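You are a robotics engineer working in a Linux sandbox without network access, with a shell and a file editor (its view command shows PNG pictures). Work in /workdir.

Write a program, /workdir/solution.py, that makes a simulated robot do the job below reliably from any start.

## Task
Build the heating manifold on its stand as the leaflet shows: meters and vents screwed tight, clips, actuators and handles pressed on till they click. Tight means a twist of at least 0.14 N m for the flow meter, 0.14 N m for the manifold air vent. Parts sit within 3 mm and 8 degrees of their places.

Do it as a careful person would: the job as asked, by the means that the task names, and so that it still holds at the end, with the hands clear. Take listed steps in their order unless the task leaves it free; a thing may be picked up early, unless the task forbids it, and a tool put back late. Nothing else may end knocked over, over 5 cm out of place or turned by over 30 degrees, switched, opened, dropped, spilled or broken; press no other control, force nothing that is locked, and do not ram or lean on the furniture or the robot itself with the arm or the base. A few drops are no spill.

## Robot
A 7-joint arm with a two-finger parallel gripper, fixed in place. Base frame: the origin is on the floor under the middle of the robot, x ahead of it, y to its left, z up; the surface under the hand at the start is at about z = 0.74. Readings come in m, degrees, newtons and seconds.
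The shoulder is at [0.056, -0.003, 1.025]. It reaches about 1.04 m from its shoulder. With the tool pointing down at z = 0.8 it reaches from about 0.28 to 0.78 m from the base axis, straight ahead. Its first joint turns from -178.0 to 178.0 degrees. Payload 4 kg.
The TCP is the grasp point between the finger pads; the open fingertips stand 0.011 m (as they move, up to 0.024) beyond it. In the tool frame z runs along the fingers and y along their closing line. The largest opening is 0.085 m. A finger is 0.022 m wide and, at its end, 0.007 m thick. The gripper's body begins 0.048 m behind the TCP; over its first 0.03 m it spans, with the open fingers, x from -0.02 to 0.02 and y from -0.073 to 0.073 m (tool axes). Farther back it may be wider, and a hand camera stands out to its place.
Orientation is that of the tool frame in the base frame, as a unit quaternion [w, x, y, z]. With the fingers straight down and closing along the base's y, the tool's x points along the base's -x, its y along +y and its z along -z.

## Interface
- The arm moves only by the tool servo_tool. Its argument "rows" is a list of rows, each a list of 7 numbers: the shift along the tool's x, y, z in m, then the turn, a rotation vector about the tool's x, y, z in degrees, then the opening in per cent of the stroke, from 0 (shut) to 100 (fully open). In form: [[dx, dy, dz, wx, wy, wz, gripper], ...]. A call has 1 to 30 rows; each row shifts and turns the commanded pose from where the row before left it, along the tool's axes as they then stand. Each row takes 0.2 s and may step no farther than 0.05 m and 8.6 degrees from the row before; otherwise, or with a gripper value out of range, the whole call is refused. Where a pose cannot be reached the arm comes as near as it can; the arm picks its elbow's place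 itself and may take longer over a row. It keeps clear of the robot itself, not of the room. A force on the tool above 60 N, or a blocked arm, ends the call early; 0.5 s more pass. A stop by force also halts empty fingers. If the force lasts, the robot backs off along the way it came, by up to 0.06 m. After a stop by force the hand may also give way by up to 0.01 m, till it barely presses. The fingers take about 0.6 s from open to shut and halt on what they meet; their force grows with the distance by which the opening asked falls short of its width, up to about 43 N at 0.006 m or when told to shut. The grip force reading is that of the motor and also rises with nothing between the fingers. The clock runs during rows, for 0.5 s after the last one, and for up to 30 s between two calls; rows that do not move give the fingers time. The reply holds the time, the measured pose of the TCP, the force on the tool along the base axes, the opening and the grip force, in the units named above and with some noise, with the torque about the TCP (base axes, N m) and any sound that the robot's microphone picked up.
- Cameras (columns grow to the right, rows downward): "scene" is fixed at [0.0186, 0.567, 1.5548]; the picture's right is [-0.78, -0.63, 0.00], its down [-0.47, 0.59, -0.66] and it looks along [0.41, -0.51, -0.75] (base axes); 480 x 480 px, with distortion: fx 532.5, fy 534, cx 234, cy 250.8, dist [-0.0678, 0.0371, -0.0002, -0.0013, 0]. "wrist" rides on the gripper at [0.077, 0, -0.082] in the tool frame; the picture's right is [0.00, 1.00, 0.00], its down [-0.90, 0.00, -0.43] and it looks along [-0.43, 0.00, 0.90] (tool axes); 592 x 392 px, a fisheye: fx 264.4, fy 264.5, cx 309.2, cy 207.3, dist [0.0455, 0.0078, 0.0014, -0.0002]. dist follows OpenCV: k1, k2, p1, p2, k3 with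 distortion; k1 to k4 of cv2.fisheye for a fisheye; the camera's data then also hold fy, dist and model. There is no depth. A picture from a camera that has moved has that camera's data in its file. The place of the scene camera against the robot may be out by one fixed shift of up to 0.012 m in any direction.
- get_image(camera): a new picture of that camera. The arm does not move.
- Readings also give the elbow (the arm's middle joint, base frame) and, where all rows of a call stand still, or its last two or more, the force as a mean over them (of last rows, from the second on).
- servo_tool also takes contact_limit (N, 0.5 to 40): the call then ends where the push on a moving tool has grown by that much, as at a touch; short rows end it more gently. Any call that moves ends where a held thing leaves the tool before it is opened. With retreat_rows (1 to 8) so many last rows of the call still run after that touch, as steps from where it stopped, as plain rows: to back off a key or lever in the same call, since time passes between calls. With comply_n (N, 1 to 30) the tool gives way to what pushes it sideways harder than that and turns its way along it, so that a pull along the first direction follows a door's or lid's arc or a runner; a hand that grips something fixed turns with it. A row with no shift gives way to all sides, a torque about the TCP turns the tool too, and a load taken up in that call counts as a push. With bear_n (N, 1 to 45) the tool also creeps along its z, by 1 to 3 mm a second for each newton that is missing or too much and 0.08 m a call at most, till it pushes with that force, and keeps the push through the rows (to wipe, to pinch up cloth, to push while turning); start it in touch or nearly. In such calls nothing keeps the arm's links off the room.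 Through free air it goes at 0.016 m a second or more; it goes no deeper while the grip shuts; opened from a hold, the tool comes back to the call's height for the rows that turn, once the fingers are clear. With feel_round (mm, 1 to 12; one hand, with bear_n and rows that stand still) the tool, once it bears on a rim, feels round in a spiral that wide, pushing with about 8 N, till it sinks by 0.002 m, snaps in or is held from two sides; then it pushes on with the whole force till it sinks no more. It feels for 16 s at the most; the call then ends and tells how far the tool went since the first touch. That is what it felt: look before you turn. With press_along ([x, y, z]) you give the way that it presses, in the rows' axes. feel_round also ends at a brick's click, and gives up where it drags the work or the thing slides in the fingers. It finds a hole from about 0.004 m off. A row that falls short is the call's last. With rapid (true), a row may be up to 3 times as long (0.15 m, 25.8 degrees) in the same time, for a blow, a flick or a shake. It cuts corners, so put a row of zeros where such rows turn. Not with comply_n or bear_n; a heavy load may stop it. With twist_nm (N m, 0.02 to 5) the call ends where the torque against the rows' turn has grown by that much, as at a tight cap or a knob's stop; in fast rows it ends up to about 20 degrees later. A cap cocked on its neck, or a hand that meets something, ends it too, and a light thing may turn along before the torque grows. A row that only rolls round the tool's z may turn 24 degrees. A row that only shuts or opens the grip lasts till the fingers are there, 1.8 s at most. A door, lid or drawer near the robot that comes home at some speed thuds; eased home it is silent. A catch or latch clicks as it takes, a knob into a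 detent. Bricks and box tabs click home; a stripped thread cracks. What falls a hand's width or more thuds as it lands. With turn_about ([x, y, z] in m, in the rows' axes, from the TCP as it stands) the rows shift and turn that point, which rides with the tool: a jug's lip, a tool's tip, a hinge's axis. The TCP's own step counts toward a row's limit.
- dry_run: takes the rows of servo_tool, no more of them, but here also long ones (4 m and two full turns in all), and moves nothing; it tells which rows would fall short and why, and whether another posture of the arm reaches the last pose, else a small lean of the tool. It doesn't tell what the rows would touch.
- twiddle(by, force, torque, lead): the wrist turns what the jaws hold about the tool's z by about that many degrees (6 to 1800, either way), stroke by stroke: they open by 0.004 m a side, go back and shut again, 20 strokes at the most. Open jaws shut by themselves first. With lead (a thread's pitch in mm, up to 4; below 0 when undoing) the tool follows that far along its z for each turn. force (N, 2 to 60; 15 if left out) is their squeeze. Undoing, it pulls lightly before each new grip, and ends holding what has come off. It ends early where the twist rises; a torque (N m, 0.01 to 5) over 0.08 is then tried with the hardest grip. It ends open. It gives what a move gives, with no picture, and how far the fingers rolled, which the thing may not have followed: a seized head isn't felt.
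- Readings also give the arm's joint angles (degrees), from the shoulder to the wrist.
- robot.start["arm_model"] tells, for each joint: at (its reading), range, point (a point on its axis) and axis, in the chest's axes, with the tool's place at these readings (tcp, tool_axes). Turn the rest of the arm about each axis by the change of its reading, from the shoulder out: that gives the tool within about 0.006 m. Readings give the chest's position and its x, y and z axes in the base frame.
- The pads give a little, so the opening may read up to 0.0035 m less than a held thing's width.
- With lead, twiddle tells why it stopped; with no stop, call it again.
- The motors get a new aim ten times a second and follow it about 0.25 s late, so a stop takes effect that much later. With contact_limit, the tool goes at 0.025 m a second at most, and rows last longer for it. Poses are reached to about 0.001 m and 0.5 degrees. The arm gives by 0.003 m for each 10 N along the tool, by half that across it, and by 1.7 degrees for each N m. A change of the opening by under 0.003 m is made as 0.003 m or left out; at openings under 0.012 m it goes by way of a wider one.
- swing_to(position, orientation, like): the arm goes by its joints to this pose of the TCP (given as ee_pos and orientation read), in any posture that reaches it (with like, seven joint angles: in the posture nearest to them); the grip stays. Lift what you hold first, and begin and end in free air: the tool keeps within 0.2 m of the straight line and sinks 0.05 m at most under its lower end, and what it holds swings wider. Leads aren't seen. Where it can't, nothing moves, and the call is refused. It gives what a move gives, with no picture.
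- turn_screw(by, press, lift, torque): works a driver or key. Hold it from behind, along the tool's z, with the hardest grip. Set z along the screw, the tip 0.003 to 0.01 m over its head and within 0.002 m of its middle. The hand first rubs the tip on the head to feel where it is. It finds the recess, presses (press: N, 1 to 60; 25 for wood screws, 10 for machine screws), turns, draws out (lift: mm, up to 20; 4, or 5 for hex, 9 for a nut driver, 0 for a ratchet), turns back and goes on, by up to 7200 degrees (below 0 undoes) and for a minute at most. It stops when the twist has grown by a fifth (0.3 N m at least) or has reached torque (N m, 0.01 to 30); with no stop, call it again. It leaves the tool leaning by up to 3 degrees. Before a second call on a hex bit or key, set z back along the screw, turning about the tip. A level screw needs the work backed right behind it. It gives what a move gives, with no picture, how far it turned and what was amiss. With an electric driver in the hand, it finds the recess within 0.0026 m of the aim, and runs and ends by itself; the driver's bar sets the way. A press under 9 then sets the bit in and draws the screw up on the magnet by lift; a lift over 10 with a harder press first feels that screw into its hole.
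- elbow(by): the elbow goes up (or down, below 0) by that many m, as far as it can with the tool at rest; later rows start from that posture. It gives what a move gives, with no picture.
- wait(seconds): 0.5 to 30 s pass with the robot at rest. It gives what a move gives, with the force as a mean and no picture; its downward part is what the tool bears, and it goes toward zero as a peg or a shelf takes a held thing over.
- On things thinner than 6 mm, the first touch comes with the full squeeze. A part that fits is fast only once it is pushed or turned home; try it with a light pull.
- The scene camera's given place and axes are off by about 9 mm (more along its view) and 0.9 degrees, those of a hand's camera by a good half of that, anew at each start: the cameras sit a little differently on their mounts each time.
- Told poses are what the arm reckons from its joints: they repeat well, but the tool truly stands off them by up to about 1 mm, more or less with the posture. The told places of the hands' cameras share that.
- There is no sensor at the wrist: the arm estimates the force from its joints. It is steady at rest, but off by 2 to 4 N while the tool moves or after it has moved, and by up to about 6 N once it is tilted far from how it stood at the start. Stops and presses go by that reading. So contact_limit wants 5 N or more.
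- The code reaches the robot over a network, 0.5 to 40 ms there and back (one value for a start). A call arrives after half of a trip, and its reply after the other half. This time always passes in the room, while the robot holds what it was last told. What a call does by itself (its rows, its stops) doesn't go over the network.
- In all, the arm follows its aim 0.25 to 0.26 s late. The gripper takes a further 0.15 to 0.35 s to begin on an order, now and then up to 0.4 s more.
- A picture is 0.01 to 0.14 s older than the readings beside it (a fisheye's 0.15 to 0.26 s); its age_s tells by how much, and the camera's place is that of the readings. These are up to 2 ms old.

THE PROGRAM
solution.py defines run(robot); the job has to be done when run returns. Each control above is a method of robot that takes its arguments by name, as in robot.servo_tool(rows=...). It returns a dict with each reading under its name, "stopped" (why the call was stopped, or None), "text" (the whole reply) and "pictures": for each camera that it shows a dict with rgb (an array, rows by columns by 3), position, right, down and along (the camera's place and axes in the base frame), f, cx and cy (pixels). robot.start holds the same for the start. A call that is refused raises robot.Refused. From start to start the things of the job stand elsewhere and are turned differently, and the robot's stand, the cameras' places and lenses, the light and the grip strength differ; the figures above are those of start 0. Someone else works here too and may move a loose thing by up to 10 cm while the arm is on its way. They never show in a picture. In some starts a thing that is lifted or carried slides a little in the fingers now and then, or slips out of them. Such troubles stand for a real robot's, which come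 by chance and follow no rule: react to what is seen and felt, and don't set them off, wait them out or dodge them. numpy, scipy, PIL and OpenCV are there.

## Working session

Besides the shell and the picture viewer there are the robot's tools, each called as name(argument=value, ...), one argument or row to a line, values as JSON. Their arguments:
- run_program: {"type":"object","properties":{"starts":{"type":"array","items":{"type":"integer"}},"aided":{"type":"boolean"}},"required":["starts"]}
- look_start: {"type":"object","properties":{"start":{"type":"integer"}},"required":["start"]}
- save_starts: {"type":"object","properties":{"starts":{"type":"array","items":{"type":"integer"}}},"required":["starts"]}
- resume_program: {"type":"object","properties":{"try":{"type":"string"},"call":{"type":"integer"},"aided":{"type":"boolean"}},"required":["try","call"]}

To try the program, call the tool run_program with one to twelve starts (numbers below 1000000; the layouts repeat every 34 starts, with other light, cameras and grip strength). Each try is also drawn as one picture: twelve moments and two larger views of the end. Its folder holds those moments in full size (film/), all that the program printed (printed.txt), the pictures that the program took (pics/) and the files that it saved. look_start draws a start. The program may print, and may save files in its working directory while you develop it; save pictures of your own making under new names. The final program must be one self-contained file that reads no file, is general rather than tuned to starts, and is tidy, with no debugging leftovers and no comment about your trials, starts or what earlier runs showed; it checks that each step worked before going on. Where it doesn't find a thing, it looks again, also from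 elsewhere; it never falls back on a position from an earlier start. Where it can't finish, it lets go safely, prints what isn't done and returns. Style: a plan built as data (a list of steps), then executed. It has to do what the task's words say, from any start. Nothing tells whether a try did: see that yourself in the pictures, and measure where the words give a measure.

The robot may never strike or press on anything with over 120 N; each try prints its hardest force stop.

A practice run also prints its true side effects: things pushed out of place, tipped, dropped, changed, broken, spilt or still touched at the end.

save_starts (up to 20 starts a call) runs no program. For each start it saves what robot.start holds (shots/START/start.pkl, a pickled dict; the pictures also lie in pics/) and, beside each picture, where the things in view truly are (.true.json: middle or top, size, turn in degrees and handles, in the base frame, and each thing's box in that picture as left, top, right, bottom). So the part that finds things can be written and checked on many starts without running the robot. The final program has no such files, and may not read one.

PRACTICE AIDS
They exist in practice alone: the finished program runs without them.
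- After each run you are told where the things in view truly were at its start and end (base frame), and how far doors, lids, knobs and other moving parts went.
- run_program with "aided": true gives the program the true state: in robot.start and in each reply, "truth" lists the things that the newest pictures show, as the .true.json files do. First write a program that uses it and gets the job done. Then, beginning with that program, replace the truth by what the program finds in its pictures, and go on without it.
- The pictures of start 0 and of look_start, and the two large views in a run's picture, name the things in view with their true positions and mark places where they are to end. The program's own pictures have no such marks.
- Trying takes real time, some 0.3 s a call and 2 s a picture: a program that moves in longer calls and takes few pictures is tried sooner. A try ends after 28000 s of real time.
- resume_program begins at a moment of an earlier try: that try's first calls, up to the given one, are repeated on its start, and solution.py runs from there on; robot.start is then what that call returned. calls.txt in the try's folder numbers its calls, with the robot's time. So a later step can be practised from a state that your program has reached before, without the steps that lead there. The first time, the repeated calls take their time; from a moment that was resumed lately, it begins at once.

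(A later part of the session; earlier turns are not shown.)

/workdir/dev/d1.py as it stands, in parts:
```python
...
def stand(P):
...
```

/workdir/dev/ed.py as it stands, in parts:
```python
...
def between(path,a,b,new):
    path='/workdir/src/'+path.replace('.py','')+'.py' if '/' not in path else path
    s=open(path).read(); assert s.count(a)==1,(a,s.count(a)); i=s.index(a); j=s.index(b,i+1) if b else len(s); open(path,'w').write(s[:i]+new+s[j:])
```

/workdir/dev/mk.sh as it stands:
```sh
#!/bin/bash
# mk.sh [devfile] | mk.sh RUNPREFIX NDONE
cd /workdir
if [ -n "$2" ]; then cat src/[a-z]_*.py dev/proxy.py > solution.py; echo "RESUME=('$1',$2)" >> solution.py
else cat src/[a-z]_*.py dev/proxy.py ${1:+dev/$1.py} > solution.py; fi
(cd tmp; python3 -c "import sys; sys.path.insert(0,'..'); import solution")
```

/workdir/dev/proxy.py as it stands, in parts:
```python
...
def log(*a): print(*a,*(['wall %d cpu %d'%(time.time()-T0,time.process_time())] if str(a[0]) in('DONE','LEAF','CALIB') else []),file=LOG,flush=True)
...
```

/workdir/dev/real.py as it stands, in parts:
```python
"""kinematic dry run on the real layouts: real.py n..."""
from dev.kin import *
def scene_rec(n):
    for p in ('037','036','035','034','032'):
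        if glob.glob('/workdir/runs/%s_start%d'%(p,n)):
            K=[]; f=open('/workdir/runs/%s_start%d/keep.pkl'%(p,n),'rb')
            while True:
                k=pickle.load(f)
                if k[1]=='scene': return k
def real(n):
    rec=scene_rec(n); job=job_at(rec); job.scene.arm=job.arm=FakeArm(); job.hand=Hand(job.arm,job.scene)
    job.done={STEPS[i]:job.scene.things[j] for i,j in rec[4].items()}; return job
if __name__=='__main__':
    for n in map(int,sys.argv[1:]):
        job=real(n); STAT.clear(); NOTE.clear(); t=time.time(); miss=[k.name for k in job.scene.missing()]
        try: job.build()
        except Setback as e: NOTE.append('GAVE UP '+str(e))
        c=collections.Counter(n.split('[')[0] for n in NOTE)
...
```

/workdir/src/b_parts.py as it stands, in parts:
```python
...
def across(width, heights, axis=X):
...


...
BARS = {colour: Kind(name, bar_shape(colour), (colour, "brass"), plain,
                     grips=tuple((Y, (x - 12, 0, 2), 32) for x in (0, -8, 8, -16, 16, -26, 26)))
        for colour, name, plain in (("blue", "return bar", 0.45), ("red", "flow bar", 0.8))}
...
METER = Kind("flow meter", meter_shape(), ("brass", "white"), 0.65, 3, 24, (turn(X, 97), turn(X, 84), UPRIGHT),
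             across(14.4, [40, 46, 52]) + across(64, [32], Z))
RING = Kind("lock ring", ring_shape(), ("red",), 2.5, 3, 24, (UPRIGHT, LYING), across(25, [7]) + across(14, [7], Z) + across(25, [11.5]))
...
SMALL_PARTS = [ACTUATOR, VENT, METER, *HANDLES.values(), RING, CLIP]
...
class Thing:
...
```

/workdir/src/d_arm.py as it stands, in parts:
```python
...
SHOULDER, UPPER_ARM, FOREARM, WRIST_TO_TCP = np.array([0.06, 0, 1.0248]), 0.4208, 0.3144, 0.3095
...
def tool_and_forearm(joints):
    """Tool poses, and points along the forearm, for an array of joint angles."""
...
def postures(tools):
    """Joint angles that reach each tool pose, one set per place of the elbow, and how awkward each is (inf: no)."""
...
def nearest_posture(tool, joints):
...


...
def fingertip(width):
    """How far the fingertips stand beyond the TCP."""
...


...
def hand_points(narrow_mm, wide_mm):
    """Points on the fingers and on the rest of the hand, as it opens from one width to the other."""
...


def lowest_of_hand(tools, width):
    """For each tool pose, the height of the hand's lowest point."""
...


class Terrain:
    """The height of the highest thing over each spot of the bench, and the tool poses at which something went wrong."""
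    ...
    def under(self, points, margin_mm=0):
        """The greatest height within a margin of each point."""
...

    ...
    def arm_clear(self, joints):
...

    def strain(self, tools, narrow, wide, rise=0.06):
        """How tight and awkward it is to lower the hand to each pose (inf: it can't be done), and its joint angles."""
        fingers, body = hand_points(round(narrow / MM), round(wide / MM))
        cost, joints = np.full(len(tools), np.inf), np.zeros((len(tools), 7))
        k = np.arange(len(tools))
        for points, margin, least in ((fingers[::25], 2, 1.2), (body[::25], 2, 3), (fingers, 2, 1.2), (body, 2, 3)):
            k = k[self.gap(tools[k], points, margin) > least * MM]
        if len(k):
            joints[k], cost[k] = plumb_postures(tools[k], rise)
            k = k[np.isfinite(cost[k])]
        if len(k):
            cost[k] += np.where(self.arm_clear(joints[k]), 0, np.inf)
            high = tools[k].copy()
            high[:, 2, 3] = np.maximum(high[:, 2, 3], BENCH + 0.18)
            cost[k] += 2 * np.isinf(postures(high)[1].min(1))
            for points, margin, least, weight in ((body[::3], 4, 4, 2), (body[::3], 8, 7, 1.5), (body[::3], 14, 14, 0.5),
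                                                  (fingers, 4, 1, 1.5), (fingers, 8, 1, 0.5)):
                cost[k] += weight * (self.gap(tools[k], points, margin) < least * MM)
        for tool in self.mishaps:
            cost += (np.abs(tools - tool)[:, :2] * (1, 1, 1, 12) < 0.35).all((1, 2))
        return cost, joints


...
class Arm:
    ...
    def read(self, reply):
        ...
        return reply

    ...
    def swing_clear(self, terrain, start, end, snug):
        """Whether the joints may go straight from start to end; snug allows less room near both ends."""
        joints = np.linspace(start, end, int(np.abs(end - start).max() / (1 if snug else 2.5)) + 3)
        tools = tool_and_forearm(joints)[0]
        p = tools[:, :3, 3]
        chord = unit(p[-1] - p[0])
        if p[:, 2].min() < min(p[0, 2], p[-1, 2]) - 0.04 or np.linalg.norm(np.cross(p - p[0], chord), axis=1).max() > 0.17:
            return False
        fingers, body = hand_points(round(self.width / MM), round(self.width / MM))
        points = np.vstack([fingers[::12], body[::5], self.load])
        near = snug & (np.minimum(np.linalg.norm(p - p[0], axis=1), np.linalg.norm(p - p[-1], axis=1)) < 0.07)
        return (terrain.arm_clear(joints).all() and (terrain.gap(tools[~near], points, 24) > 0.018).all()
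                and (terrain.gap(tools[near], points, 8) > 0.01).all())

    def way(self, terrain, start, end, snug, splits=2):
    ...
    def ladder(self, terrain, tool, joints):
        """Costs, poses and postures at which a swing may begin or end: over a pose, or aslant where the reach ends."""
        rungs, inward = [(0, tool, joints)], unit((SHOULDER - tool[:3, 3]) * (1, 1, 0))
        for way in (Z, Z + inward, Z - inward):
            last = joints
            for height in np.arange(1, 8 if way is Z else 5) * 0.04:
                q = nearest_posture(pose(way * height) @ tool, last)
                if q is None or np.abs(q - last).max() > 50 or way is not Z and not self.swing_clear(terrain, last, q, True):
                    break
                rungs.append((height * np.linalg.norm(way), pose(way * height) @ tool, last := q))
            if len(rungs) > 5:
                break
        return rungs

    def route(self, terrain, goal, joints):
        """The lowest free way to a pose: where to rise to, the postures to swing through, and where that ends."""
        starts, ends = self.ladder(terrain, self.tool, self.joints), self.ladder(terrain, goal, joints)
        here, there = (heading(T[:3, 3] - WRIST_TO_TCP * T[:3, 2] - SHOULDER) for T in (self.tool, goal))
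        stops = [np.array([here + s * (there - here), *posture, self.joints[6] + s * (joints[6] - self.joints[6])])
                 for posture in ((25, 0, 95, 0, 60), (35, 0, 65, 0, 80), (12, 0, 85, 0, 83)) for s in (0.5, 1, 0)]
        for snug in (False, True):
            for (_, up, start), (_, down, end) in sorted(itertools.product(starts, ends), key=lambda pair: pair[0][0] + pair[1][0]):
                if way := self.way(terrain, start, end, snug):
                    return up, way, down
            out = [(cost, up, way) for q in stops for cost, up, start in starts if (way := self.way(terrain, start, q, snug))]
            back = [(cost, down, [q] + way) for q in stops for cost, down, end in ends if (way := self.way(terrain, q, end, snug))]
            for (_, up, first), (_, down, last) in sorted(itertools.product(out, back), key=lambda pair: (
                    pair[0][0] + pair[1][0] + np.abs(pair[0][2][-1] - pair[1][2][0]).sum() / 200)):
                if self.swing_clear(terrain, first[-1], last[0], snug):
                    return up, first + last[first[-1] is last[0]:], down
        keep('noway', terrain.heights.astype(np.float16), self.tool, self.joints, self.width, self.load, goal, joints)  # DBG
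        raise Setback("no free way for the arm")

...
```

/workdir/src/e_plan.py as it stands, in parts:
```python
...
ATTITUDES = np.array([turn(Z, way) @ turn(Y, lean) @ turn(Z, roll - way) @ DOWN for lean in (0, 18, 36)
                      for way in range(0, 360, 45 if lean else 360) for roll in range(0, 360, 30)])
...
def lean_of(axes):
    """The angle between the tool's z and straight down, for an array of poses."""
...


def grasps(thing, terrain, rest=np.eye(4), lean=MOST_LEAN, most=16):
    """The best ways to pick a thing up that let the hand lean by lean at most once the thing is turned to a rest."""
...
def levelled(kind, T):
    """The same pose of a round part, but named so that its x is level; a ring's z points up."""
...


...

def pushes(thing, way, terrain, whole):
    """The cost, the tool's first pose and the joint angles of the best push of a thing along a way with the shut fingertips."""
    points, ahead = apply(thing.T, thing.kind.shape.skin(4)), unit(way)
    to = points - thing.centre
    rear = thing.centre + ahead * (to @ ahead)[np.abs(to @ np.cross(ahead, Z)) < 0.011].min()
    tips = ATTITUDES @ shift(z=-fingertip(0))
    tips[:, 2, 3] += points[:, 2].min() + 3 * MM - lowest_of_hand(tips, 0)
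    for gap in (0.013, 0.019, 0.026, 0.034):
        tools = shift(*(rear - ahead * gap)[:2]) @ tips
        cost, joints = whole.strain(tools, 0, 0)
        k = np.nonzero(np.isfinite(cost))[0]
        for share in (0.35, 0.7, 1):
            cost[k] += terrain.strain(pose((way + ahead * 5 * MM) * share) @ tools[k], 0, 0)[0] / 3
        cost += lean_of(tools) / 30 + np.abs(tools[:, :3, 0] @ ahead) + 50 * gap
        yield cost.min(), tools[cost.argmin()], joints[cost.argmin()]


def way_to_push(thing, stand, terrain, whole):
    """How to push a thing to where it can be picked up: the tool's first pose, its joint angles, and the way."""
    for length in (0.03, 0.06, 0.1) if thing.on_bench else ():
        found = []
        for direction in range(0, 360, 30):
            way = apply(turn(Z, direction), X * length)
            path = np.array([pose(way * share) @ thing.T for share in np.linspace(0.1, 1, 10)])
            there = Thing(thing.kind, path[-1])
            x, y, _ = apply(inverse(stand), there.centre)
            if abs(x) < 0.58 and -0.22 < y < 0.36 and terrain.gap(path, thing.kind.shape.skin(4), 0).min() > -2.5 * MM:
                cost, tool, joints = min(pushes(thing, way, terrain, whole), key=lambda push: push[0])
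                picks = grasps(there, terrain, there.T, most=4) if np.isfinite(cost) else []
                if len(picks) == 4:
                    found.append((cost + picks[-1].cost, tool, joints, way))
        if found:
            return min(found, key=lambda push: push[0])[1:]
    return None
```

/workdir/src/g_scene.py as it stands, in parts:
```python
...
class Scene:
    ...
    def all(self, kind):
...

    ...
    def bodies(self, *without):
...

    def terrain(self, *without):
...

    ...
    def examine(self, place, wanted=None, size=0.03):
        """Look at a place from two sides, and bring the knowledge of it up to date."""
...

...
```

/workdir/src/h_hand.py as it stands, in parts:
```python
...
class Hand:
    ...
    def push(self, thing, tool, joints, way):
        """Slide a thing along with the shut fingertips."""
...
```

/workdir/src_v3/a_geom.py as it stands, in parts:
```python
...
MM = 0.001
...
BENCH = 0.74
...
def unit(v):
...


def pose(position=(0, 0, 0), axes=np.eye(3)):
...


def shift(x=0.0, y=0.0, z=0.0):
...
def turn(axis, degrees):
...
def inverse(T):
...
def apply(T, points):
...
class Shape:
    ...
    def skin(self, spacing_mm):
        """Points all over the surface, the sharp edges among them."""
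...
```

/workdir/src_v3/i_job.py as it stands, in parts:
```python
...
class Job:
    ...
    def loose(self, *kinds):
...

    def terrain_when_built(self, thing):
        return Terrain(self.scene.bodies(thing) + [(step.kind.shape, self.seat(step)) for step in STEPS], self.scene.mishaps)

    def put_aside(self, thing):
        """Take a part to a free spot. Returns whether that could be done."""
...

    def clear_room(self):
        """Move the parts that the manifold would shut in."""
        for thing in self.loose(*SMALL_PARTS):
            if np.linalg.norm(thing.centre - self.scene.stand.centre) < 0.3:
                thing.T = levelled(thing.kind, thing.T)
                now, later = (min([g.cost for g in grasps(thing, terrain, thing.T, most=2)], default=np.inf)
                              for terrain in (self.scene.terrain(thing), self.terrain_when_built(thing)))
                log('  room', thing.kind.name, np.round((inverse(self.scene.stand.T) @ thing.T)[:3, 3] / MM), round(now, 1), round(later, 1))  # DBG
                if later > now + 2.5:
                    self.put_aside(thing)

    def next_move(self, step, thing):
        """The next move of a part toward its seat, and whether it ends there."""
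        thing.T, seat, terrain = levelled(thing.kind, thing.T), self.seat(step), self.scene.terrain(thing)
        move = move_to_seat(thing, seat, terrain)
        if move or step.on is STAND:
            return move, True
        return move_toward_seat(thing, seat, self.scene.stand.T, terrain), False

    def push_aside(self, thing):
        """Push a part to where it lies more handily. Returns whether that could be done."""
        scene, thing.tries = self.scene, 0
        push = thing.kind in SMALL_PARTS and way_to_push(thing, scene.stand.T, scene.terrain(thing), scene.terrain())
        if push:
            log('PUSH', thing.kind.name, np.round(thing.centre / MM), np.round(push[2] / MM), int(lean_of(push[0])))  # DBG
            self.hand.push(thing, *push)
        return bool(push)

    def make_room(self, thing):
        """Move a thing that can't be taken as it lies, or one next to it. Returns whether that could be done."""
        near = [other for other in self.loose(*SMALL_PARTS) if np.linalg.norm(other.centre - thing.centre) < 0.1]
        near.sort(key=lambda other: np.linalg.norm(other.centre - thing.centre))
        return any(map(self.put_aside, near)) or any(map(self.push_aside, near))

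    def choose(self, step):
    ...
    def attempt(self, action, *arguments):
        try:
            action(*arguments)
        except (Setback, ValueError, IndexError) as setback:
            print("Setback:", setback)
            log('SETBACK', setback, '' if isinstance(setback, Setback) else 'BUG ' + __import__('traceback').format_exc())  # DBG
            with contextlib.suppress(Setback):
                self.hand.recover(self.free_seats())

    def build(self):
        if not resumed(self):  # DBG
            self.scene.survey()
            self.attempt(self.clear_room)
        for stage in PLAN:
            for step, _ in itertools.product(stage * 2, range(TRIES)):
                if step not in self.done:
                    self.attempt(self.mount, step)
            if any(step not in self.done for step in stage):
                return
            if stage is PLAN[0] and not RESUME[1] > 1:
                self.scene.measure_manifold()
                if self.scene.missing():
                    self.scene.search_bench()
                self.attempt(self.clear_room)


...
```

View /workdir/tmp/m.png

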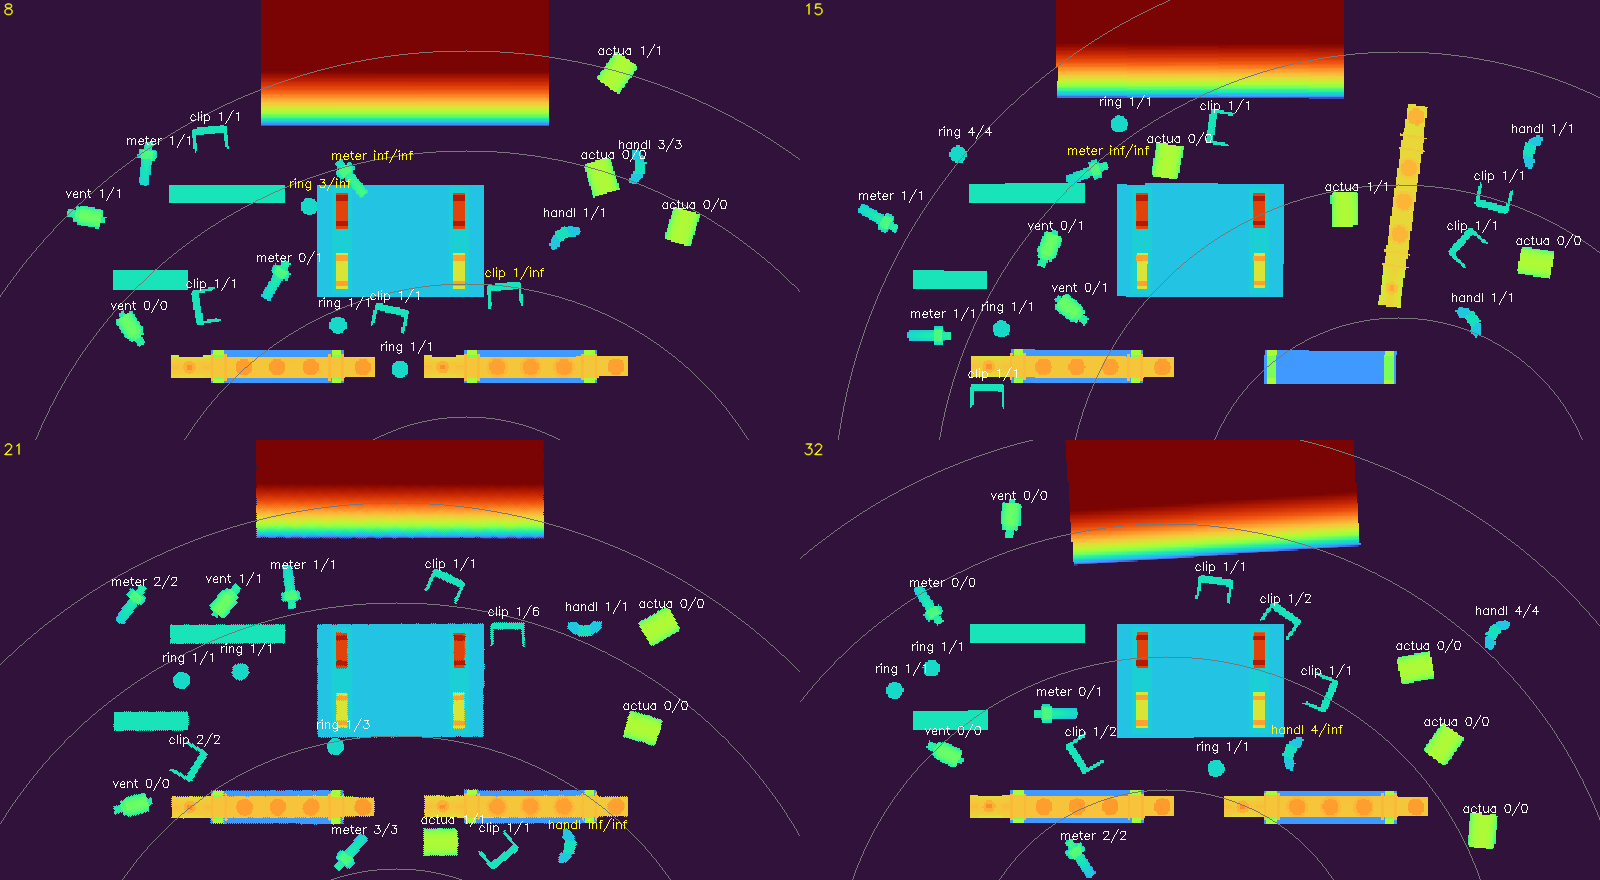

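```bash
cd /workdir && cat > tmp/ed4.py <<'EOF'
import sys; sys.path.insert(0,'/workdir')
from dev.ed import *
sub('b_parts','across(14.4, [40, 46, 52]) + across(64, [32], Z))','across(14.4, [40, 46, 52]) + across(64, [32], Z) + across(26, [18]))')
between('e_plan','def pushes(',None,'''def pushes(thing, way, terrain, whole):
    """The cost, the tool's first pose and the joint angles of the best pushes of a thing along a way with the shut fingertips."""
    points, ahead = apply(thing.T, thing.kind.shape.skin(4)), unit(way)
    to, aside = points - thing.centre, np.cross(ahead, Z)
    tips = ATTITUDES @ shift(z=-fingertip(0))
    tips[:, 2, 3] += points[:, 2].min() + 3 * MM - lowest_of_hand(tips, 0)
    for gap, off in itertools.product((0.013, 0.019, 0.026, 0.034), (0, -0.008, 0.008)):
        rear = thing.centre + aside * off + ahead * (to @ ahead)[np.abs(to @ aside - off) < 0.011].min()
        tools = shift(*(rear - ahead * gap)[:2]) @ tips
        cost, joints = whole.strain(tools, 0, 0)
        k = np.nonzero(np.isfinite(cost))[0]
        for share in (0.35, 0.7, 1):
            cost[k] += terrain.strain(pose((way + ahead * 5 * MM) * share) @ tools[k], 0, 0)[0] / 3
        cost += lean_of(tools) / 30 + np.abs(tools[:, :3, 0] @ ahead) + 50 * gap + 150 * abs(off)
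        yield cost.min(), tools[cost.argmin()], joints[cost.argmin()]


def way_to_push(thing, stand, terrain, whole):
    """How to push a thing to where it can be picked up: the tool's first pose, its joint angles, and the way."""
    points = apply(thing.T, thing.kind.shape.skin(4))
    core = points - unit((points - thing.centre) * (1, 1, 0)) * 2.5 * MM
    front = min(-0.22, apply(inverse(stand), thing.centre)[1] - MM)
    for length in (0.02, 0.04, 0.07, 0.1) if thing.on_bench else ():
        found = []
        for direction in range(0, 360, 30):
            way = apply(turn(Z, direction), stand[:3, 0] * length)
            path = np.array([pose(way * share) for share in np.linspace(0.1, 1, 10)])
            there = Thing(thing.kind, path[-1] @ thing.T)
            x, y, _ = apply(inverse(stand), there.centre)
            if abs(x) < 0.58 and front < y < 0.36 and terrain.gap(path, core, 0).min() > -2.5 * MM:
                picks = grasps(there, terrain, there.T, most=4)
                if len(picks) == 4:
                    cost, tool, joints = min(pushes(thing, way, terrain, whole), key=lambda push: push[0])
                    found += [(cost + picks[-1].cost, tool, joints, way)] if np.isfinite(cost) else []
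        if found:
            return min(found, key=lambda push: push[0])[1:]
    return None
''')
EOF
./py tmp/ed4.py; cat > dev/t15.py <<'EOF'
from dev.real import *
for n in map(int,sys.argv[1:]):
    job=real(n); sc=job.scene; S=sc.stand.T
    for t in job.loose(*SMALL_PARTS):
        t.T=levelled(t.kind,t.T); a,b=(grasps(t,te,t.T,most=2) for te in (sc.terrain(t),job.terrain_when_built(t)))
        if not b or b[0].cost>5:
            t0=time.time(); p=way_to_push(t,S,sc.terrain(t),sc.terrain())
            print(n,t.kind.name,np.round(apply(inverse(S),t.centre)/MM),[(round(g.cost,1),g.width) for g in a],[(round(g.cost,1),g.width) for g in b],'push',p and (np.round(S[:3,:3].T@p[2]/MM),int(lean_of(p[0]))),'%.1fs'%(time.time()-t0),flush=True)
EOF
(./py -m dev.t15 $(seq 0 16) > tmp/r1.txt 2>&1 &) ; ./py -m dev.t15 $(seq 17 33) > tmp/r2.txt 2>&1; sleep 10; cat tmp/r1.txt tmp/r2.txt
```

```text
0 blue handle [411. 126.   8.] [] [] push (array([-20.,   0.,  -0.]), 17) 1.9s
2 lock ring [-159.  -11.    7.] [(np.float64(4.9), np.float64(0.025)), (np.float64(5.2), np.float64(0.025))] [] push (array([-17., -10.,   0.]), 36) 0.8s
3 red handle [ 201. -120.    8.] [(np.float64(1.7), np.float64(0.05)), (np.float64(2.0), np.float64(0.05))] [(np.float64(6.1), np.float64(0.05)), (np.float64(6.2), np.float64(0.05))] push (array([17., 10.,  0.]), 18) 3.1s
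4 saddle clip [-337. -217.   20.] [] [] push None 0.2s
6 saddle clip [268. 207.   8.] [] [] push (array([  0., -20.,  -0.]), 35) 1.6s
8 flow meter [-74.  93.  14.] [(np.float64(10.8), np.float64(0.026000000000000002)), (np.float64(10.9), np.float64(0.026000000000000002))] [] push None 4.0s
8 lock ring [-137.   51.    7.] [(np.float64(3.1), np.float64(0.025)), (np.float64(3.6), np.float64(0.025))] [] push (array([  0., -20.,  -0.]), 18) 1.1s
8 saddle clip [156. -82.   8.] [(np.float64(1.2), np.float64(0.01)), (np.float64(1.2), np.float64(0.01))] [] push (array([  0., -20.,  -0.]), 0) 3.0s
10 blue handle [ 130. -115.    8.] [] [] push (array([10., 17.,  0.]), 36) 0.3s
10 lock ring [-156.  -16.    7.] [(np.float64(0.6), np.float64(0.025)), (np.float64(0.6), np.float64(0.025))] [] push (array([ 0., 20.,  0.]), 0) 7.6s
11 flow meter [-165.   -7.   11.] [(np.float64(0.9), np.float64(0.014400000000000001)), (np.float64(1.1), np.float64(0.014400000000000001))] [(np.float64(7.4), np.float64(0.026000000000000002)), (np.float64(7.9), np.float64(0.026000000000000002))] push (array([-10., -17.,   0.]), 17) 7.6s
11 saddle clip [ -35. -246.    8.] [] [] push (array([-17.,  10.,   0.]), 36) 0.3s
12 actuator [159.   7.  20.] [(np.float64(0.2), np.float64(0.04)), (np.float64(0.2), np.float64(0.04))] [] push (array([-10., -17.,  -0.]), 18) 2.7s
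12 lock ring [-151.  -26.    7.] [(np.float64(0.6), np.float64(0.025)), (np.float64(0.6), np.float64(0.025))] [] push (array([ 0., 20., -0.]), 0) 4.0s
13 lock ring [-154.   13.    7.] [(np.float64(0.6), np.float64(0.025)), (np.float64(0.6), np.float64(0.025))] [] push (array([  0., -20.,  -0.]), 17) 6.3s
13 saddle clip [ -11. -112.    8.] [(np.float64(0.9), np.float64(0.051000000000000004)), (np.float64(1.0), np.float64(0.051000000000000004))] [] push (array([20.,  0.,  0.]), 17) 0.7s
16 air vent [-162.    9.   14.] [(np.float64(0.7), np.float64(0.028399999999999998)), (np.float64(0.8), np.float64(0.028399999999999998))] [] push (array([ 0., 20., -0.]), 0) 4.9s
16 flow meter [  1. -94.  14.] [(np.float64(1.1), np.float64(0.014400000000000001)), (np.float64(1.1), np.float64(0.014400000000000001))] [(np.float64(7.9), np.float64(0.064)), (np.float64(7.9), np.float64(0.064))] push (array([20., -0.,  0.]), 0) 1.0s
16 red handle [ 56. 114.   8.] [] [] push (array([10., 17.,  0.]), 17) 0.5s
17 blue handle [  81. -115.    8.] [] [] push (array([-10., -17.,  -0.]), 36) 0.2s
18 actuator [160.   5.  20.] [(np.float64(0.4), np.float64(0.04)), (np.float64(0.4), np.float64(0.04))] [(np.float64(6.2), np.float64(0.04)), (np.float64(7.3), np.float64(0.04))] push (array([  0., -20.,  -0.]), 18) 3.0s
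19 flow meter [146.  33.  14.] [(np.float64(0.9), np.float64(0.026000000000000002)), (np.float64(0.9), np.float64(0.026000000000000002))] [] push (array([  0., -20.,  -0.]), 18) 3.0s
20 flow meter [-134.   92.   11.] [(np.float64(1.3), np.float64(0.014400000000000001)), (np.float64(1.3), np.float64(0.014400000000000001))] [] push (array([ 0., 20.,  0.]), 35) 0.8s
20 lock ring [-166.    5.    7.] [(np.float64(0.6), np.float64(0.025)), (np.float64(0.6), np.float64(0.025))] [(np.float64(5.7), np.float64(0.025)), (np.float64(5.7), np.float64(0.025))] push (array([ 0., 20.,  0.]), 0) 8.7s
20 saddle clip [  91. -122.    8.] [(np.float64(3.2), np.float64(0.051000000000000004)), (np.float64(3.2), np.float64(0.051000000000000004))] [] push (array([-20.,  -0.,   0.]), 0) 1.3s
21 blue handle [ 251. -249.    8.] [] [] push (array([100.,  -0.,   0.]), 0) 0.7s
21 saddle clip [161.  69.   8.] [(np.float64(1.2), np.float64(0.01)), (np.float64(1.3), np.float64(0.01))] [(np.float64(5.7), np.float64(0.01)), (np.float64(6.9), np.float64(0.01))] push (array([ 0., 20., -0.]), 17) 2.7s
23 flow meter [-164.  -19.   11.] [(np.float64(0.9), np.float64(0.014400000000000001)), (np.float64(0.9), np.float64(0.014400000000000001))] [(np.float64(6.4), np.float64(0.014400000000000001))] push (array([ 0., 20.,  0.]), 0) 6.9s
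23 saddle clip [-132. -242.    8.] [] [] push (array([70., -0.,  0.]), 18) 0.8s
24 actuator [163. -23.  20.] [(np.float64(0.3), np.float64(0.04)), (np.float64(0.4), np.float64(0.04))] [(np.float64(8.5), np.float64(0.05)), (np.float64(8.5), np.float64(0.05))] push (array([ 0., 20.,  0.]), 17) 4.6s
24 flow meter [ -96. -100.   14.] [(np.float64(1.9), np.float64(0.064)), (np.float64(1.9), np.float64(0.064))] [(np.float64(8.6), np.float64(0.064)), (np.float64(8.6), np.float64(0.064))] push (array([-17.,  10.,   0.]), 0) 2.8s
24 flow meter [-133.  -28.   14.] [(np.float64(4.7), np.float64(0.014400000000000001)), (np.float64(5.6), np.float64(0.014400000000000001))] [] push (array([  0., -20.,  -0.]), 35) 1.1s
24 red handle [141. 124.   8.] [(np.float64(5.7), np.float64(0.05)), (np.float64(6.5), np.float64(0.05))] [(np.float64(6.5), np.float64(0.05))] push (array([ 0., 20.,  0.]), 17) 3.3s
26 air vent [-199.   29.   14.] [(np.float64(1.1), np.float64(0.028399999999999998)), (np.float64(1.1), np.float64(0.028399999999999998))] [(np.float64(5.1), np.float64(0.028399999999999998)), (np.float64(5.6), np.float64(0.028399999999999998))] push (array([-20.,  -0.,   0.]), 18) 1.7s
26 flow meter [-135.   62.   14.] [(np.float64(5.0), np.float64(0.064)), (np.float64(5.0), np.float64(0.064))] [] push (array([  0., -20.,  -0.]), 35) 1.6s
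27 actuator [158.  12.  20.] [(np.float64(0.2), np.float64(0.04)), (np.float64(0.3), np.float64(0.04))] [(np.float64(8.6), np.float64(0.04)), (np.float64(8.7), np.float64(0.04))] push (array([ 0., 20.,  0.]), 17) 1.8s
27 blue handle [150. -81.   8.] [(np.float64(0.8), np.float64(0.05)), (np.float64(1.0), np.float64(0.05))] [(np.float64(5.7), np.float64(0.05)), (np.float64(7.1), np.float64(0.05))] push (array([-17., -10.,   0.]), 0) 4.0s
27 red handle [171. 127.   8.] [] [] push (array([-10., -17.,   0.]), 17) 0.9s
28 air vent [-141.  -19.   14.] [(np.float64(4.0), np.float64(0.058)), (np.float64(4.0), np.float64(0.058))] [] push (array([  0., -20.,  -0.]), 36) 1.4s
28 red handle [ 360. -211.    8.] [(np.float64(5.6), np.float64(0.05)), (np.float64(5.6), np.float64(0.05))] [(np.float64(5.6), np.float64(0.05)), (np.float64(5.6), np.float64(0.05))] push (array([-10.,  17.,   0.]), 0) 3.1s
28 flow meter [-96. -94.  14.] [(np.float64(2.5), np.float64(0.064)), (np.float64(2.5), np.float64(0.064))] [(np.float64(5.6), np.float64(0.064)), (np.float64(5.6), np.float64(0.064))] push None 1.6s
28 saddle clip [ -28. -114.    8.] [(np.float64(3.3), np.float64(0.01)), (np.float64(3.3), np.float64(0.01))] [(np.float64(5.7), np.float64(0.01)), (np.float64(5.7), np.float64(0.01))] push (array([-20.,  -0.,   0.]), 0) 1.4s
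29 lock ring [-139.   -5.    7.] [(np.float64(1.7), np.float64(0.025)), (np.float64(1.7), np.float64(0.025))] [] push (array([  0., -20.,  -0.]), 17) 1.4s
29 saddle clip [-26.  95.  18.] [(np.float64(0.5), np.float64(0.016)), (np.float64(0.5), np.float64(0.016))] [] push (array([-20.,  -0.,   0.]), 0) 0.7s
29 saddle clip [-133.  115.    8.] [(np.float64(2.8), np.float64(0.051000000000000004)), (np.float64(2.8), np.float64(0.051000000000000004))] [] push (array([-20.,  -0.,   0.]), 17) 0.9s
30 saddle clip [-172.   15.    8.] [(np.float64(2.7), np.float64(0.051000000000000004)), (np.float64(3.6), np.float64(0.051000000000000004))] [] push (array([ 17., -10.,  -0.]), 0) 5.3s
31 actuator [ 27. 118.  20.] [(np.float64(0.6), np.float64(0.04)), (np.float64(0.6), np.float64(0.04))] [(np.float64(6.5), np.float64(0.05)), (np.float64(6.5), np.float64(0.05))] push (array([-17., -10.,  -0.]), 17) 1.8s
32 blue handle [ 136. -108.    8.] [(np.float64(4.5), np.float64(0.05)), (np.float64(6.3), np.float64(0.05))] [] push (array([17., 10.,  0.]), 0) 1.2s
33 air vent [-153.  -51.   14.] [(np.float64(1.2), np.float64(0.028399999999999998)), (np.float64(1.2), np.float64(0.028399999999999998))] [] push (array([  0., -20.,  -0.]), 0) 2.1s
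```

```bash
cd /workdir && cat > tmp/ed5.py <<'EOF'
import sys; sys.path.insert(0,'/workdir')
from dev.ed import *
between('i_job','    def clear_room(self):','    def next_move(','''    def shut_in(self, thing):
        """Whether a part lies where the manifold would make it hard to pick up."""
        if thing not in self.scene.things or np.linalg.norm(thing.centre - self.scene.stand.centre) > 0.25:
            return False
        thing.T = levelled(thing.kind, thing.T)
        now, later = (min([grasp.cost for grasp in grasps(thing, terrain, thing.T, most=2)], default=np.inf)
                      for terrain in (self.scene.terrain(thing), self.terrain_when_built(thing)))
        log('  room', thing.kind.name, np.round((inverse(self.scene.stand.T) @ thing.T)[:3, 3] / MM), round(now, 1), round(later, 1))  # DBG
        return later > min(now + 2.5, 8)

    def clear_room(self):
        """Move the parts that the manifold would shut in."""
        for _ in range(4):
            moved = [self.attempt(self.move_away, thing) for thing in self.loose(*SMALL_PARTS) if self.shut_in(thing)]
            if all(result is False for result in moved):
                return

    def move_away(self, thing):
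        return self.put_aside(thing) or self.push_aside(thing)

''')
between('i_job','    def push_aside(self, thing):','    def make_room(','''    def push_aside(self, thing):
        """Push a part to where it lies more handily. Returns whether that could be done."""
        scene, thing.tries = self.scene, 0
        for looked in (False, True):
            push = thing in self.loose(*SMALL_PARTS) and way_to_push(thing, scene.stand.T, scene.terrain(thing), scene.terrain())
            if not push:
                return False
            if not looked:
                scene.examine(thing.centre, thing)
        log('PUSH', thing.kind.name, np.round(thing.centre / MM), np.round(push[2] / MM), int(lean_of(push[0])))  # DBG
        self.hand.push(thing, *push)
        scene.examine(thing.centre, thing)
        return True

''')
sub('i_job','''        try:
            action(*arguments)
''','''        """What an action returns, or None after a setback."""
        try:
            return action(*arguments)
''')
s=open('/workdir/src/i_job.py').read().replace('self.attempt(self.clear_room)','self.clear_room()'); open('/workdir/src/i_job.py','w').write(s)
sub('i_job','''        return Terrain(self.scene.bodies(thing) + [''','''        return Terrain(self.scene.bodies(thing, *self.loose(*BARS.values())) + [''')
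EOF
./py tmp/ed5.py; cat > dev/t16.py <<'EOF'
from dev.real import *
import traceback
job=real(int(sys.argv[1])); 
def lg(*a):
    if a[0] in('SETBACK','MOVE','ASIDE','PUSH'): print(*a)
    if a[0]=='SETBACK': print([f.name for f in traceback.extract_tb(sys.exc_info()[2])]); raise SystemExit
L.log=lg
def kp(*a):
    if a[0]=='noway':
        _,h,tool,joints,w,load,goal,q=a; S=job.scene.stand.T
        for T,j in((tool,joints),(goal,q)): print(np.round((inverse(S)@T)[:3,3]/MM),np.round((inverse(S)@T)[:3,:3].T,2).tolist(),np.round(j))
        te=job.scene.terrain()
        for T,j in((tool,joints),(goal,q)): print([(round(c,2),np.round(q).tolist()) for c,_,q in job.arm.ladder(te,T,j)])
L.keep=kp
job.build()
EOF
./py -m dev.t16 32
```

```text
MOVE return bar True cost 0.3 lean 0 0 w 0.032 [ 335. -238.  784.] [480. -50. 807.]
MOVE flow bar True cost 0.8 lean 0 0 w 0.032 [336. 142. 784.] [570. -50. 862.]
MOVE saddle clip False cost 3.7 lean 34 55 w 0.051000000000000004 [415. 123. 748.] [365. 390. 740.]
MOVE saddle clip True cost 3.2 lean 0 0 w 0.051000000000000004 [365. 390. 758.] [480.  38. 796.]
MOVE saddle clip False cost 2.7 lean 54 35 w 0.051000000000000004 [ 506. -231.  748.] [ 444. -290.  740.]
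MOVE saddle clip True cost 3.2 lean 0 0 w 0.051000000000000004 [ 444. -290.  758.] [ 479. -138.  796.]
MOVE saddle clip False cost 1.8 lean 5 5 w 0.051000000000000004 [661. -72. 748.] [ 469. -281.  748.]
MOVE saddle clip False cost 6.3 lean 34 55 w 0.051000000000000004 [ 484. -290.  748.] [ 484. -290.  740.]
MOVE saddle clip True cost 1.3 lean 0 0 w 0.051000000000000004 [ 484. -290.  758.] [570.  38. 851.]
MOVE saddle clip False cost 2.6 lean 19 19 w 0.051000000000000004 [ 614. -170.  748.] [ 475. -275.  748.]
[129. 102.  79.] [[0.55, 0.76, -0.34], [0.81, -0.58, 0.0], [-0.2, -0.28, -0.94]] [-20.  68.  -0.  36.  -5.  96. -15.]
[253. -33.  59.] [[0.81, 0.47, -0.34], [0.5, -0.87, -0.0], [-0.3, -0.17, -0.94]] [-39.  58.  -0.  63.  -7.  78. -18.]
[(0, [-20.0, 68.0, -0.0, 36.0, -5.0, 96.0, -15.0]), (np.float64(0.04), [-20.0, 66.0, 0.0, 33.0, -5.0, 101.0, -16.0]), (np.float64(0.08), [-20.0, 65.0, -0.0, 28.0, -5.0, 107.0, -16.0])]
[(0, [-39.0, 58.0, -0.0, 63.0, -7.0, 78.0, -18.0]), (np.float64(0.04), [-39.0, 55.0, -0.0, 62.0, -7.0, 83.0, -19.0]), (np.float64(0.08), [-39.0, 52.0, -0.0, 59.0, -7.0, 88.0, -19.0]), (np.float64(0.12), [-39.0, 50.0, -0.0, 56.0, -7.0, 93.0, -20.0]), (np.float64(0.16), [-39.0, 49.0, 0.0, 51.0, -7.0, 99.0, -21.0]), (np.float64(0.2), [-39.0, 48.0, 0.0, 46.0, -7.0, 105.0, -22.0]), (np.float64(0.24), [-39.0, 48.0, 0.0, 38.0, -8.0, 113.0, -23.0])]
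SETBACK no free way for the arm 
['attempt', 'mount', 'set_on', 'shift_thing', 'put_down', 'carry', 'travel', 'route']
```

```bash
cd /workdir && cat > tmp/ed6.py <<'EOF'
import sys; sys.path.insert(0,'/workdir')
from dev.ed import *
sub('d_arm','''        for snug in (False, True):
            for (_, up, start), (_, down, end) in sorted''','''        for rungs, lift in itertools.product((starts, ends), (8, 16)):      # the whole arm raised at the shoulder
            top = max(rungs, key=lambda rung: rung[1][2, 3])[2]
            stops.append(top - np.eye(7)[1] * lift * np.sign(top[1]))
        for snug in (False, True):
            for (_, up, start), (_, down, end) in sorted''')
EOF
./py tmp/ed6.py; (./py -m dev.real 8 15 21 24 > tmp/r1.txt 2>&1 &) ; ./py -m dev.real 32 31 10 16 > tmp/r2.txt 2>&1; sleep 20; cat tmp/r1.txt tmp/r2.txt
```

```text
8 [] done 19 moves 34 deg 10522 72s {'ASIDE flow meter ': 1, 'ASIDE lock ring ': 1, 'ASIDE saddle clip ': 1, 'SETBACK the hand has no room there, as it now holds the part ': 1}
15 [] done 19 moves 38 deg 10889 77s {'ASIDE flow meter ': 1, 'SETBACK the hand has no room there, as it now holds the part ': 1}
21 [] done 19 moves 34 deg 10549 54s {'ASIDE saddle clip ': 1, 'PUSH blue handle ': 1}
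24 [] done 19 moves 34 deg 10315 57s {'ASIDE actuator ': 1, 'ASIDE flow meter ': 2}
32 [] done 19 moves 37 deg 10513 78s {'SETBACK no free way for the arm ': 3, 'unreachable move': 4, 'PUSH saddle clip ': 1}
31 [] done 19 moves 39 deg 10383 81s {'ASIDE actuator ': 1}
10 [] done 19 moves 37 deg 10764 67s {'PUSH blue handle ': 1, 'ASIDE lock ring ': 1, 'ASIDE blue handle ': 1}
16 [] done 19 moves 35 deg 10456 69s {'ASIDE air vent ': 1, 'ASIDE flow meter ': 1, 'PUSH red handle ': 1}
```

```bash
cd /workdir && (./py -m dev.t16 15 | tail -5 > tmp/r1.txt &); ./py -m dev.t16 32 | tail -8; sleep 15; cat tmp/r1.txt
```

```text
MOVE saddle clip True cost 1.3 lean 0 0 w 0.051000000000000004 [ 484. -290.  758.] [570.  38. 851.]
MOVE saddle clip False cost 2.6 lean 19 19 w 0.051000000000000004 [ 614. -170.  748.] [ 475. -275.  748.]
[129. 102.  79.] [[0.55, 0.76, -0.34], [0.81, -0.58, 0.0], [-0.2, -0.28, -0.94]] [-20.  68.  -0.  36.  -5.  96. -15.]
[253. -33.  59.] [[0.81, 0.47, -0.34], [0.5, -0.87, -0.0], [-0.3, -0.17, -0.94]] [-39.  58.  -0.  63.  -7.  78. -18.]
[(0, [-20.0, 68.0, -0.0, 36.0, -5.0, 96.0, -15.0]), (np.float64(0.04), [-20.0, 66.0, 0.0, 33.0, -5.0, 101.0, -16.0]), (np.float64(0.08), [-20.0, 65.0, -0.0, 28.0, -5.0, 107.0, -16.0])]
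[(0, [-39.0, 58.0, -0.0, 63.0, -7.0, 78.0, -18.0]), (np.float64(0.04), [-39.0, 55.0, -0.0, 62.0, -7.0, 83.0, -19.0]), (np.float64(0.08), [-39.0, 52.0, -0.0, 59.0, -7.0, 88.0, -19.0]), (np.float64(0.12), [-39.0, 50.0, -0.0, 56.0, -7.0, 93.0, -20.0]), (np.float64(0.16), [-39.0, 49.0, 0.0, 51.0, -7.0, 99.0, -21.0]), (np.float64(0.2), [-39.0, 48.0, 0.0, 46.0, -7.0, 105.0, -22.0]), (np.float64(0.24), [-39.0, 48.0, 0.0, 38.0, -8.0, 113.0, -23.0])]
SETBACK no free way for the arm 
['attempt', 'mount', 'set_on', 'shift_thing', 'put_down', 'carry', 'travel', 'route']
ASIDE flow meter [576. 470. 751.] [581.  -7. 755.]
SETBACK the hand has no room there, as it now holds the part 
['attempt', 'move_away', 'put_aside', 'shift_thing', 'put_down', '<lambda>', 'lower_to']
```

```bash
cd /workdir && cat > tmp/ed6.py <<'EOF'
import sys; sys.path.insert(0,'/workdir')
from dev.ed import *
between('d_arm','''        for rungs, lift in itertools.product((starts, ends), (8, 16)):''','''        for snug in (False, True):''','''        stops += [*self.beyond(starts), *self.beyond(ends)]
''')
sub('d_arm','''    def route(self, terrain, goal, joints):''','''    def beyond(self, rungs):
        """Postures higher than a ladder goes, with the tool turned outward so that the wrist need not bend so far."""
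        _, top, joints = max(rungs, key=lambda rung: rung[1][2, 3])
        for lift, tilt in ((0.06, 12), (0.12, 24)) if top[2, 3] < BENCH + 0.25 else ():
            tool = pose(top[:3, 3] + Z * lift) @ turn(np.cross(top[:3, 3] - SHOULDER, Z), tilt) @ pose(axes=top[:3, :3])
            if (q := nearest_posture(tool, joints)) is not None:
                yield q

    def route(self, terrain, goal, joints):''')
sub('i_job','''    def terrain_when_built(self, thing):
        return Terrain(self.scene.bodies(thing, *self.loose(*BARS.values())) + [''','''    def terrain_when_built(self, *without):
        return Terrain(self.scene.bodies(*without) + [''')
sub('i_job','''(self.scene.terrain(thing), self.terrain_when_built(thing)))''','''(self.scene.terrain(thing), self.terrain_when_built(thing, *self.loose(*BARS.values()))))''')
EOF
./py tmp/ed6.py; (./py -m dev.real 8 15 24 > tmp/r1.txt 2>&1 &) ; ./py -m dev.real 32 31 10 > tmp/r2.txt 2>&1; sleep 10; cat tmp/r1.txt tmp/r2.txt
```

```text
8 [] done 19 moves 34 deg 10520 77s {'ASIDE flow meter ': 1, 'ASIDE lock ring ': 1, 'ASIDE saddle clip ': 1}
15 [] done 19 moves 38 deg 10877 76s {'ASIDE flow meter ': 1}
24 [] done 19 moves 34 deg 10424 52s {'ASIDE actuator ': 1, 'ASIDE flow meter ': 2}
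32 [] done 19 moves 37 deg 10513 81s {'SETBACK no free way for the arm ': 3, 'unreachable move': 4, 'PUSH saddle clip ': 1}
31 [] done 19 moves 39 deg 10342 80s {'ASIDE actuator ': 1}
10 [] done 19 moves 37 deg 10734 59s {'PUSH blue handle ': 1, 'ASIDE lock ring ': 1, 'ASIDE blue handle ': 1}
```

```bash
cd /workdir && cat >> dev/t16.py <<'EOF'
EOF
python3 - <<'EOF'
s=open('/workdir/dev/t16.py').read()
s=s.replace("L.keep=kp","""        arm=job.arm; R=arm.ladder(te,tool,joints)
        for q in arm.beyond(R):
            J=np.linspace(R[-1][2],q,8); T=tool_and_forearm(J)[0]; f,b=hand_points(round(arm.width/MM),round(arm.width/MM))
            print(np.round(q),np.round((inverse(S)@T)[:,:3,3]/MM).tolist(),te.arm_clear(J))
            for pts in (f,b,arm.load): print('   ',np.round(te.gap(T,pts,8)/MM),np.round(te.gap(T,pts,24)/MM))
L.keep=kp""")
open('/workdir/dev/t16.py','w').write(s)
EOF
./py -m dev.t16 32 | tail -10
```

```text
[-21.  49.   0.  47.  -6.  91. -14.] [[129.0, 102.0, 159.0], [129.0, 103.0, 168.0], [129.0, 104.0, 176.0], [129.0, 104.0, 185.0], [129.0, 104.0, 194.0], [129.0, 104.0, 202.0], [129.0, 103.0, 210.0], [129.0, 102.0, 219.0]] [ True  True  True  True  True  True  True  True]
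    [136. 145. 153. 162. 170. 179. 187. 195.] [-9.  0.  8. 16. 24. 32. 40. 48.]
    [164. 176. 134. 127. 135. 142. 149. 102.] [33. 41. 49. 57. 65. 72. 80. 87.]
    [-15.  -8.  -0.  21.  29.  36.  43.  51.] [-15.  -8.  -0.   7.  15.  22.  30.  37.]
[-21.  37.   0.  59.  -7.  79. -13.] [[129.0, 102.0, 159.0], [130.0, 106.0, 176.0], [130.0, 108.0, 194.0], [131.0, 110.0, 211.0], [131.0, 110.0, 228.0], [130.0, 108.0, 246.0], [130.0, 106.0, 262.0], [129.0, 102.0, 279.0]] [ True  True  True  True  True  True  True  True]
    [136. 153. 171. 188. 205. 222. 239. 254.] [ -9.   8.  38.  55.  71.  87. 103. 104.]
    [164. 185. 149. 150. 164. 177. 191. 155.] [ 33.  60.  77.  93.  97. 112. 127. 141.]
    [-15.  13.  45. 178. 196. 211. 226. 119.] [-15.  -0.  15.  30.  46.  61.  76.  91.]
SETBACK no free way for the arm 
['attempt', 'mount', 'set_on', 'shift_thing', 'put_down', 'carry', 'travel', 'route']
```

```bash
cd /workdir && cat > tmp/ed6.py <<'EOF'
import sys; sys.path.insert(0,'/workdir')
from dev.ed import *
sub('d_arm','''            high = tools[k].copy()
            high[:, 2, 3] = np.maximum(high[:, 2, 3], BENCH + 0.18)
            cost[k] += 2 * np.isinf(postures(high)[1].min(1))
''','''            high, round_about = tools[k].copy(), self.under(tools[k, :3, 3], 60)
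            high[:, 2, 3] = np.maximum(high[:, 2, 3], np.maximum(BENCH + 0.18, round_about + 0.07))
            cost[k] += np.where(round_about > BENCH + 0.08, 4, 2) * np.isinf(postures(high)[1].min(1))
''')
sub('d_arm','''        """Whether the joints may go straight from start to end; snug allows less room near both ends."""''','''        """Whether the joints may go straight from start to end; snug (0 to 2) allows less room near both ends."""''')
sub('d_arm','''        near = snug & (np.minimum(np.linalg.norm(p - p[0], axis=1), np.linalg.norm(p - p[-1], axis=1)) < 0.07)
        return (terrain.arm_clear(joints).all() and (terrain.gap(tools[~near], points, 24) > 0.018).all()
                and (terrain.gap(tools[near], points, 8) > 0.01).all())
''','''        away = np.minimum(np.linalg.norm(p - p[0], axis=1), np.linalg.norm(p - p[-1], axis=1))
        level = np.minimum(snug, (away < 0.07) * 1 + (away < 0.04))
        return terrain.arm_clear(joints).all() and all((terrain.gap(tools[level == i], points, margin) > least * MM).all()
                                                       for i, (margin, least) in enumerate(((24, 18), (8, 10), (2, 3))))
''')
sub('d_arm','self.swing_clear(terrain, last, q, True)','self.swing_clear(terrain, last, q, 1)')
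sub('d_arm','for snug in (False, True):','for snug in range(3):')
EOF
./py tmp/ed6.py; (./py -m dev.real $(seq 0 16) > tmp/r1.txt 2>&1 &) ; ./py -m dev.real 32 $(seq 17 31) 33 > tmp/r2.txt 2>&1; sleep 60; cat tmp/r1.txt tmp/r2.txt
```

```text
Still running in the background as job /tmp/bash_jobs.1000/9e7cbb4a36ac (pid 18680).
```

```bash
cd /workdir && cat tmp/r1.txt tmp/r2.txt | sed 's/ASIDE/A/g; s/PUSH/P/g'
```

```text
0 [] done 19 moves 34 deg 9512 60s {'A actuator ': 1}
1 [] done 19 moves 34 deg 9527 48s {}
2 [] done 19 moves 32 deg 9636 46s {'A lock ring ': 1}
3 [] done 19 moves 34 deg 9370 52s {}
4 [] done 19 moves 35 deg 9444 51s {}
5 [] done 19 moves 35 deg 9593 60s {}
6 [] done 19 moves 32 deg 10082 46s {'P saddle clip ': 1}
7 [] done 19 moves 35 deg 9316 48s {}
8 [] done 19 moves 34 deg 10294 54s {'A flow meter ': 1, 'A lock ring ': 1, 'A saddle clip ': 1}
9 [] done 19 moves 34 deg 10137 44s {}
10 [] done 19 moves 36 deg 10872 60s {'P blue handle ': 1, 'A lock ring ': 1, 'A saddle clip ': 1, 'A blue handle ': 1}
11 [] done 19 moves 37 deg 11197 59s {'A actuator ': 1, 'A flow meter ': 1}
12 [] done 19 moves 40 deg 11257 59s {'A actuator ': 1, 'A lock ring ': 1}
13 [] done 19 moves 34 deg 9935 57s {'A lock ring ': 1, 'A saddle clip ': 1}
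14 [] done 19 moves 35 deg 10029 47s {}
15 [] done 19 moves 38 deg 10877 72s {'A flow meter ': 1}
16 [] done 19 moves 35 deg 10348 56s {'A air vent ': 1, 'A flow meter ': 1, 'P red handle ': 1}
32 [] done 19 moves 34 deg 9622 72s {'A saddle clip ': 1, 'SETBACK no free way for the arm ': 1}
17 [] done 19 moves 37 deg 10544 62s {'P blue handle ': 1, 'A blue handle ': 1}
18 [] done 19 moves 35 deg 9861 51s {'A actuator ': 1}
19 [] done 19 moves 33 deg 9971 46s {'A actuator ': 1, 'A air vent ': 1, 'A flow meter ': 1}
20 [] done 19 moves 33 deg 10108 49s {'A flow meter ': 1, 'A lock ring ': 1}
21 [] done 19 moves 34 deg 10549 52s {'A saddle clip ': 1, 'P blue handle ': 1}
22 [] done 19 moves 33 deg 9226 44s {}
23 [] done 19 moves 36 deg 10623 57s {'A flow meter ': 1, 'A saddle clip ': 1}
24 [] done 19 moves 34 deg 10424 48s {'A actuator ': 1, 'A flow meter ': 2}
25 [] done 19 moves 35 deg 9146 46s {}
26 [] done 19 moves 34 deg 9796 46s {'A air vent ': 1, 'A flow meter ': 1}
27 [] done 19 moves 38 deg 11933 64s {'A actuator ': 1, 'A blue handle ': 1, 'P red handle ': 1, 'A red handle ': 1}
28 [] done 19 moves 36 deg 11332 50s {'A air vent ': 1, 'A saddle clip ': 1, 'A flow meter ': 1}
29 [] done 19 moves 29 deg 10353 47s {'A actuator ': 1, 'A lock ring ': 1, 'A saddle clip ': 2}
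30 [] done 19 moves 34 deg 9442 53s {'A red handle ': 1, 'A saddle clip ': 1}
31 [] done 19 moves 39 deg 10335 80s {'A actuator ': 1}
33 [] done 19 moves 34 deg 9955 45s {'A air vent ': 1}
```

```bash
cd /workdir && dev/mk.sh && cp -r src src_v4; df -h /workdir | tail -1; du -sh runs
```

```text
/dev/vda        252G  7.9G   74G  10% /
6.3G	runs
```

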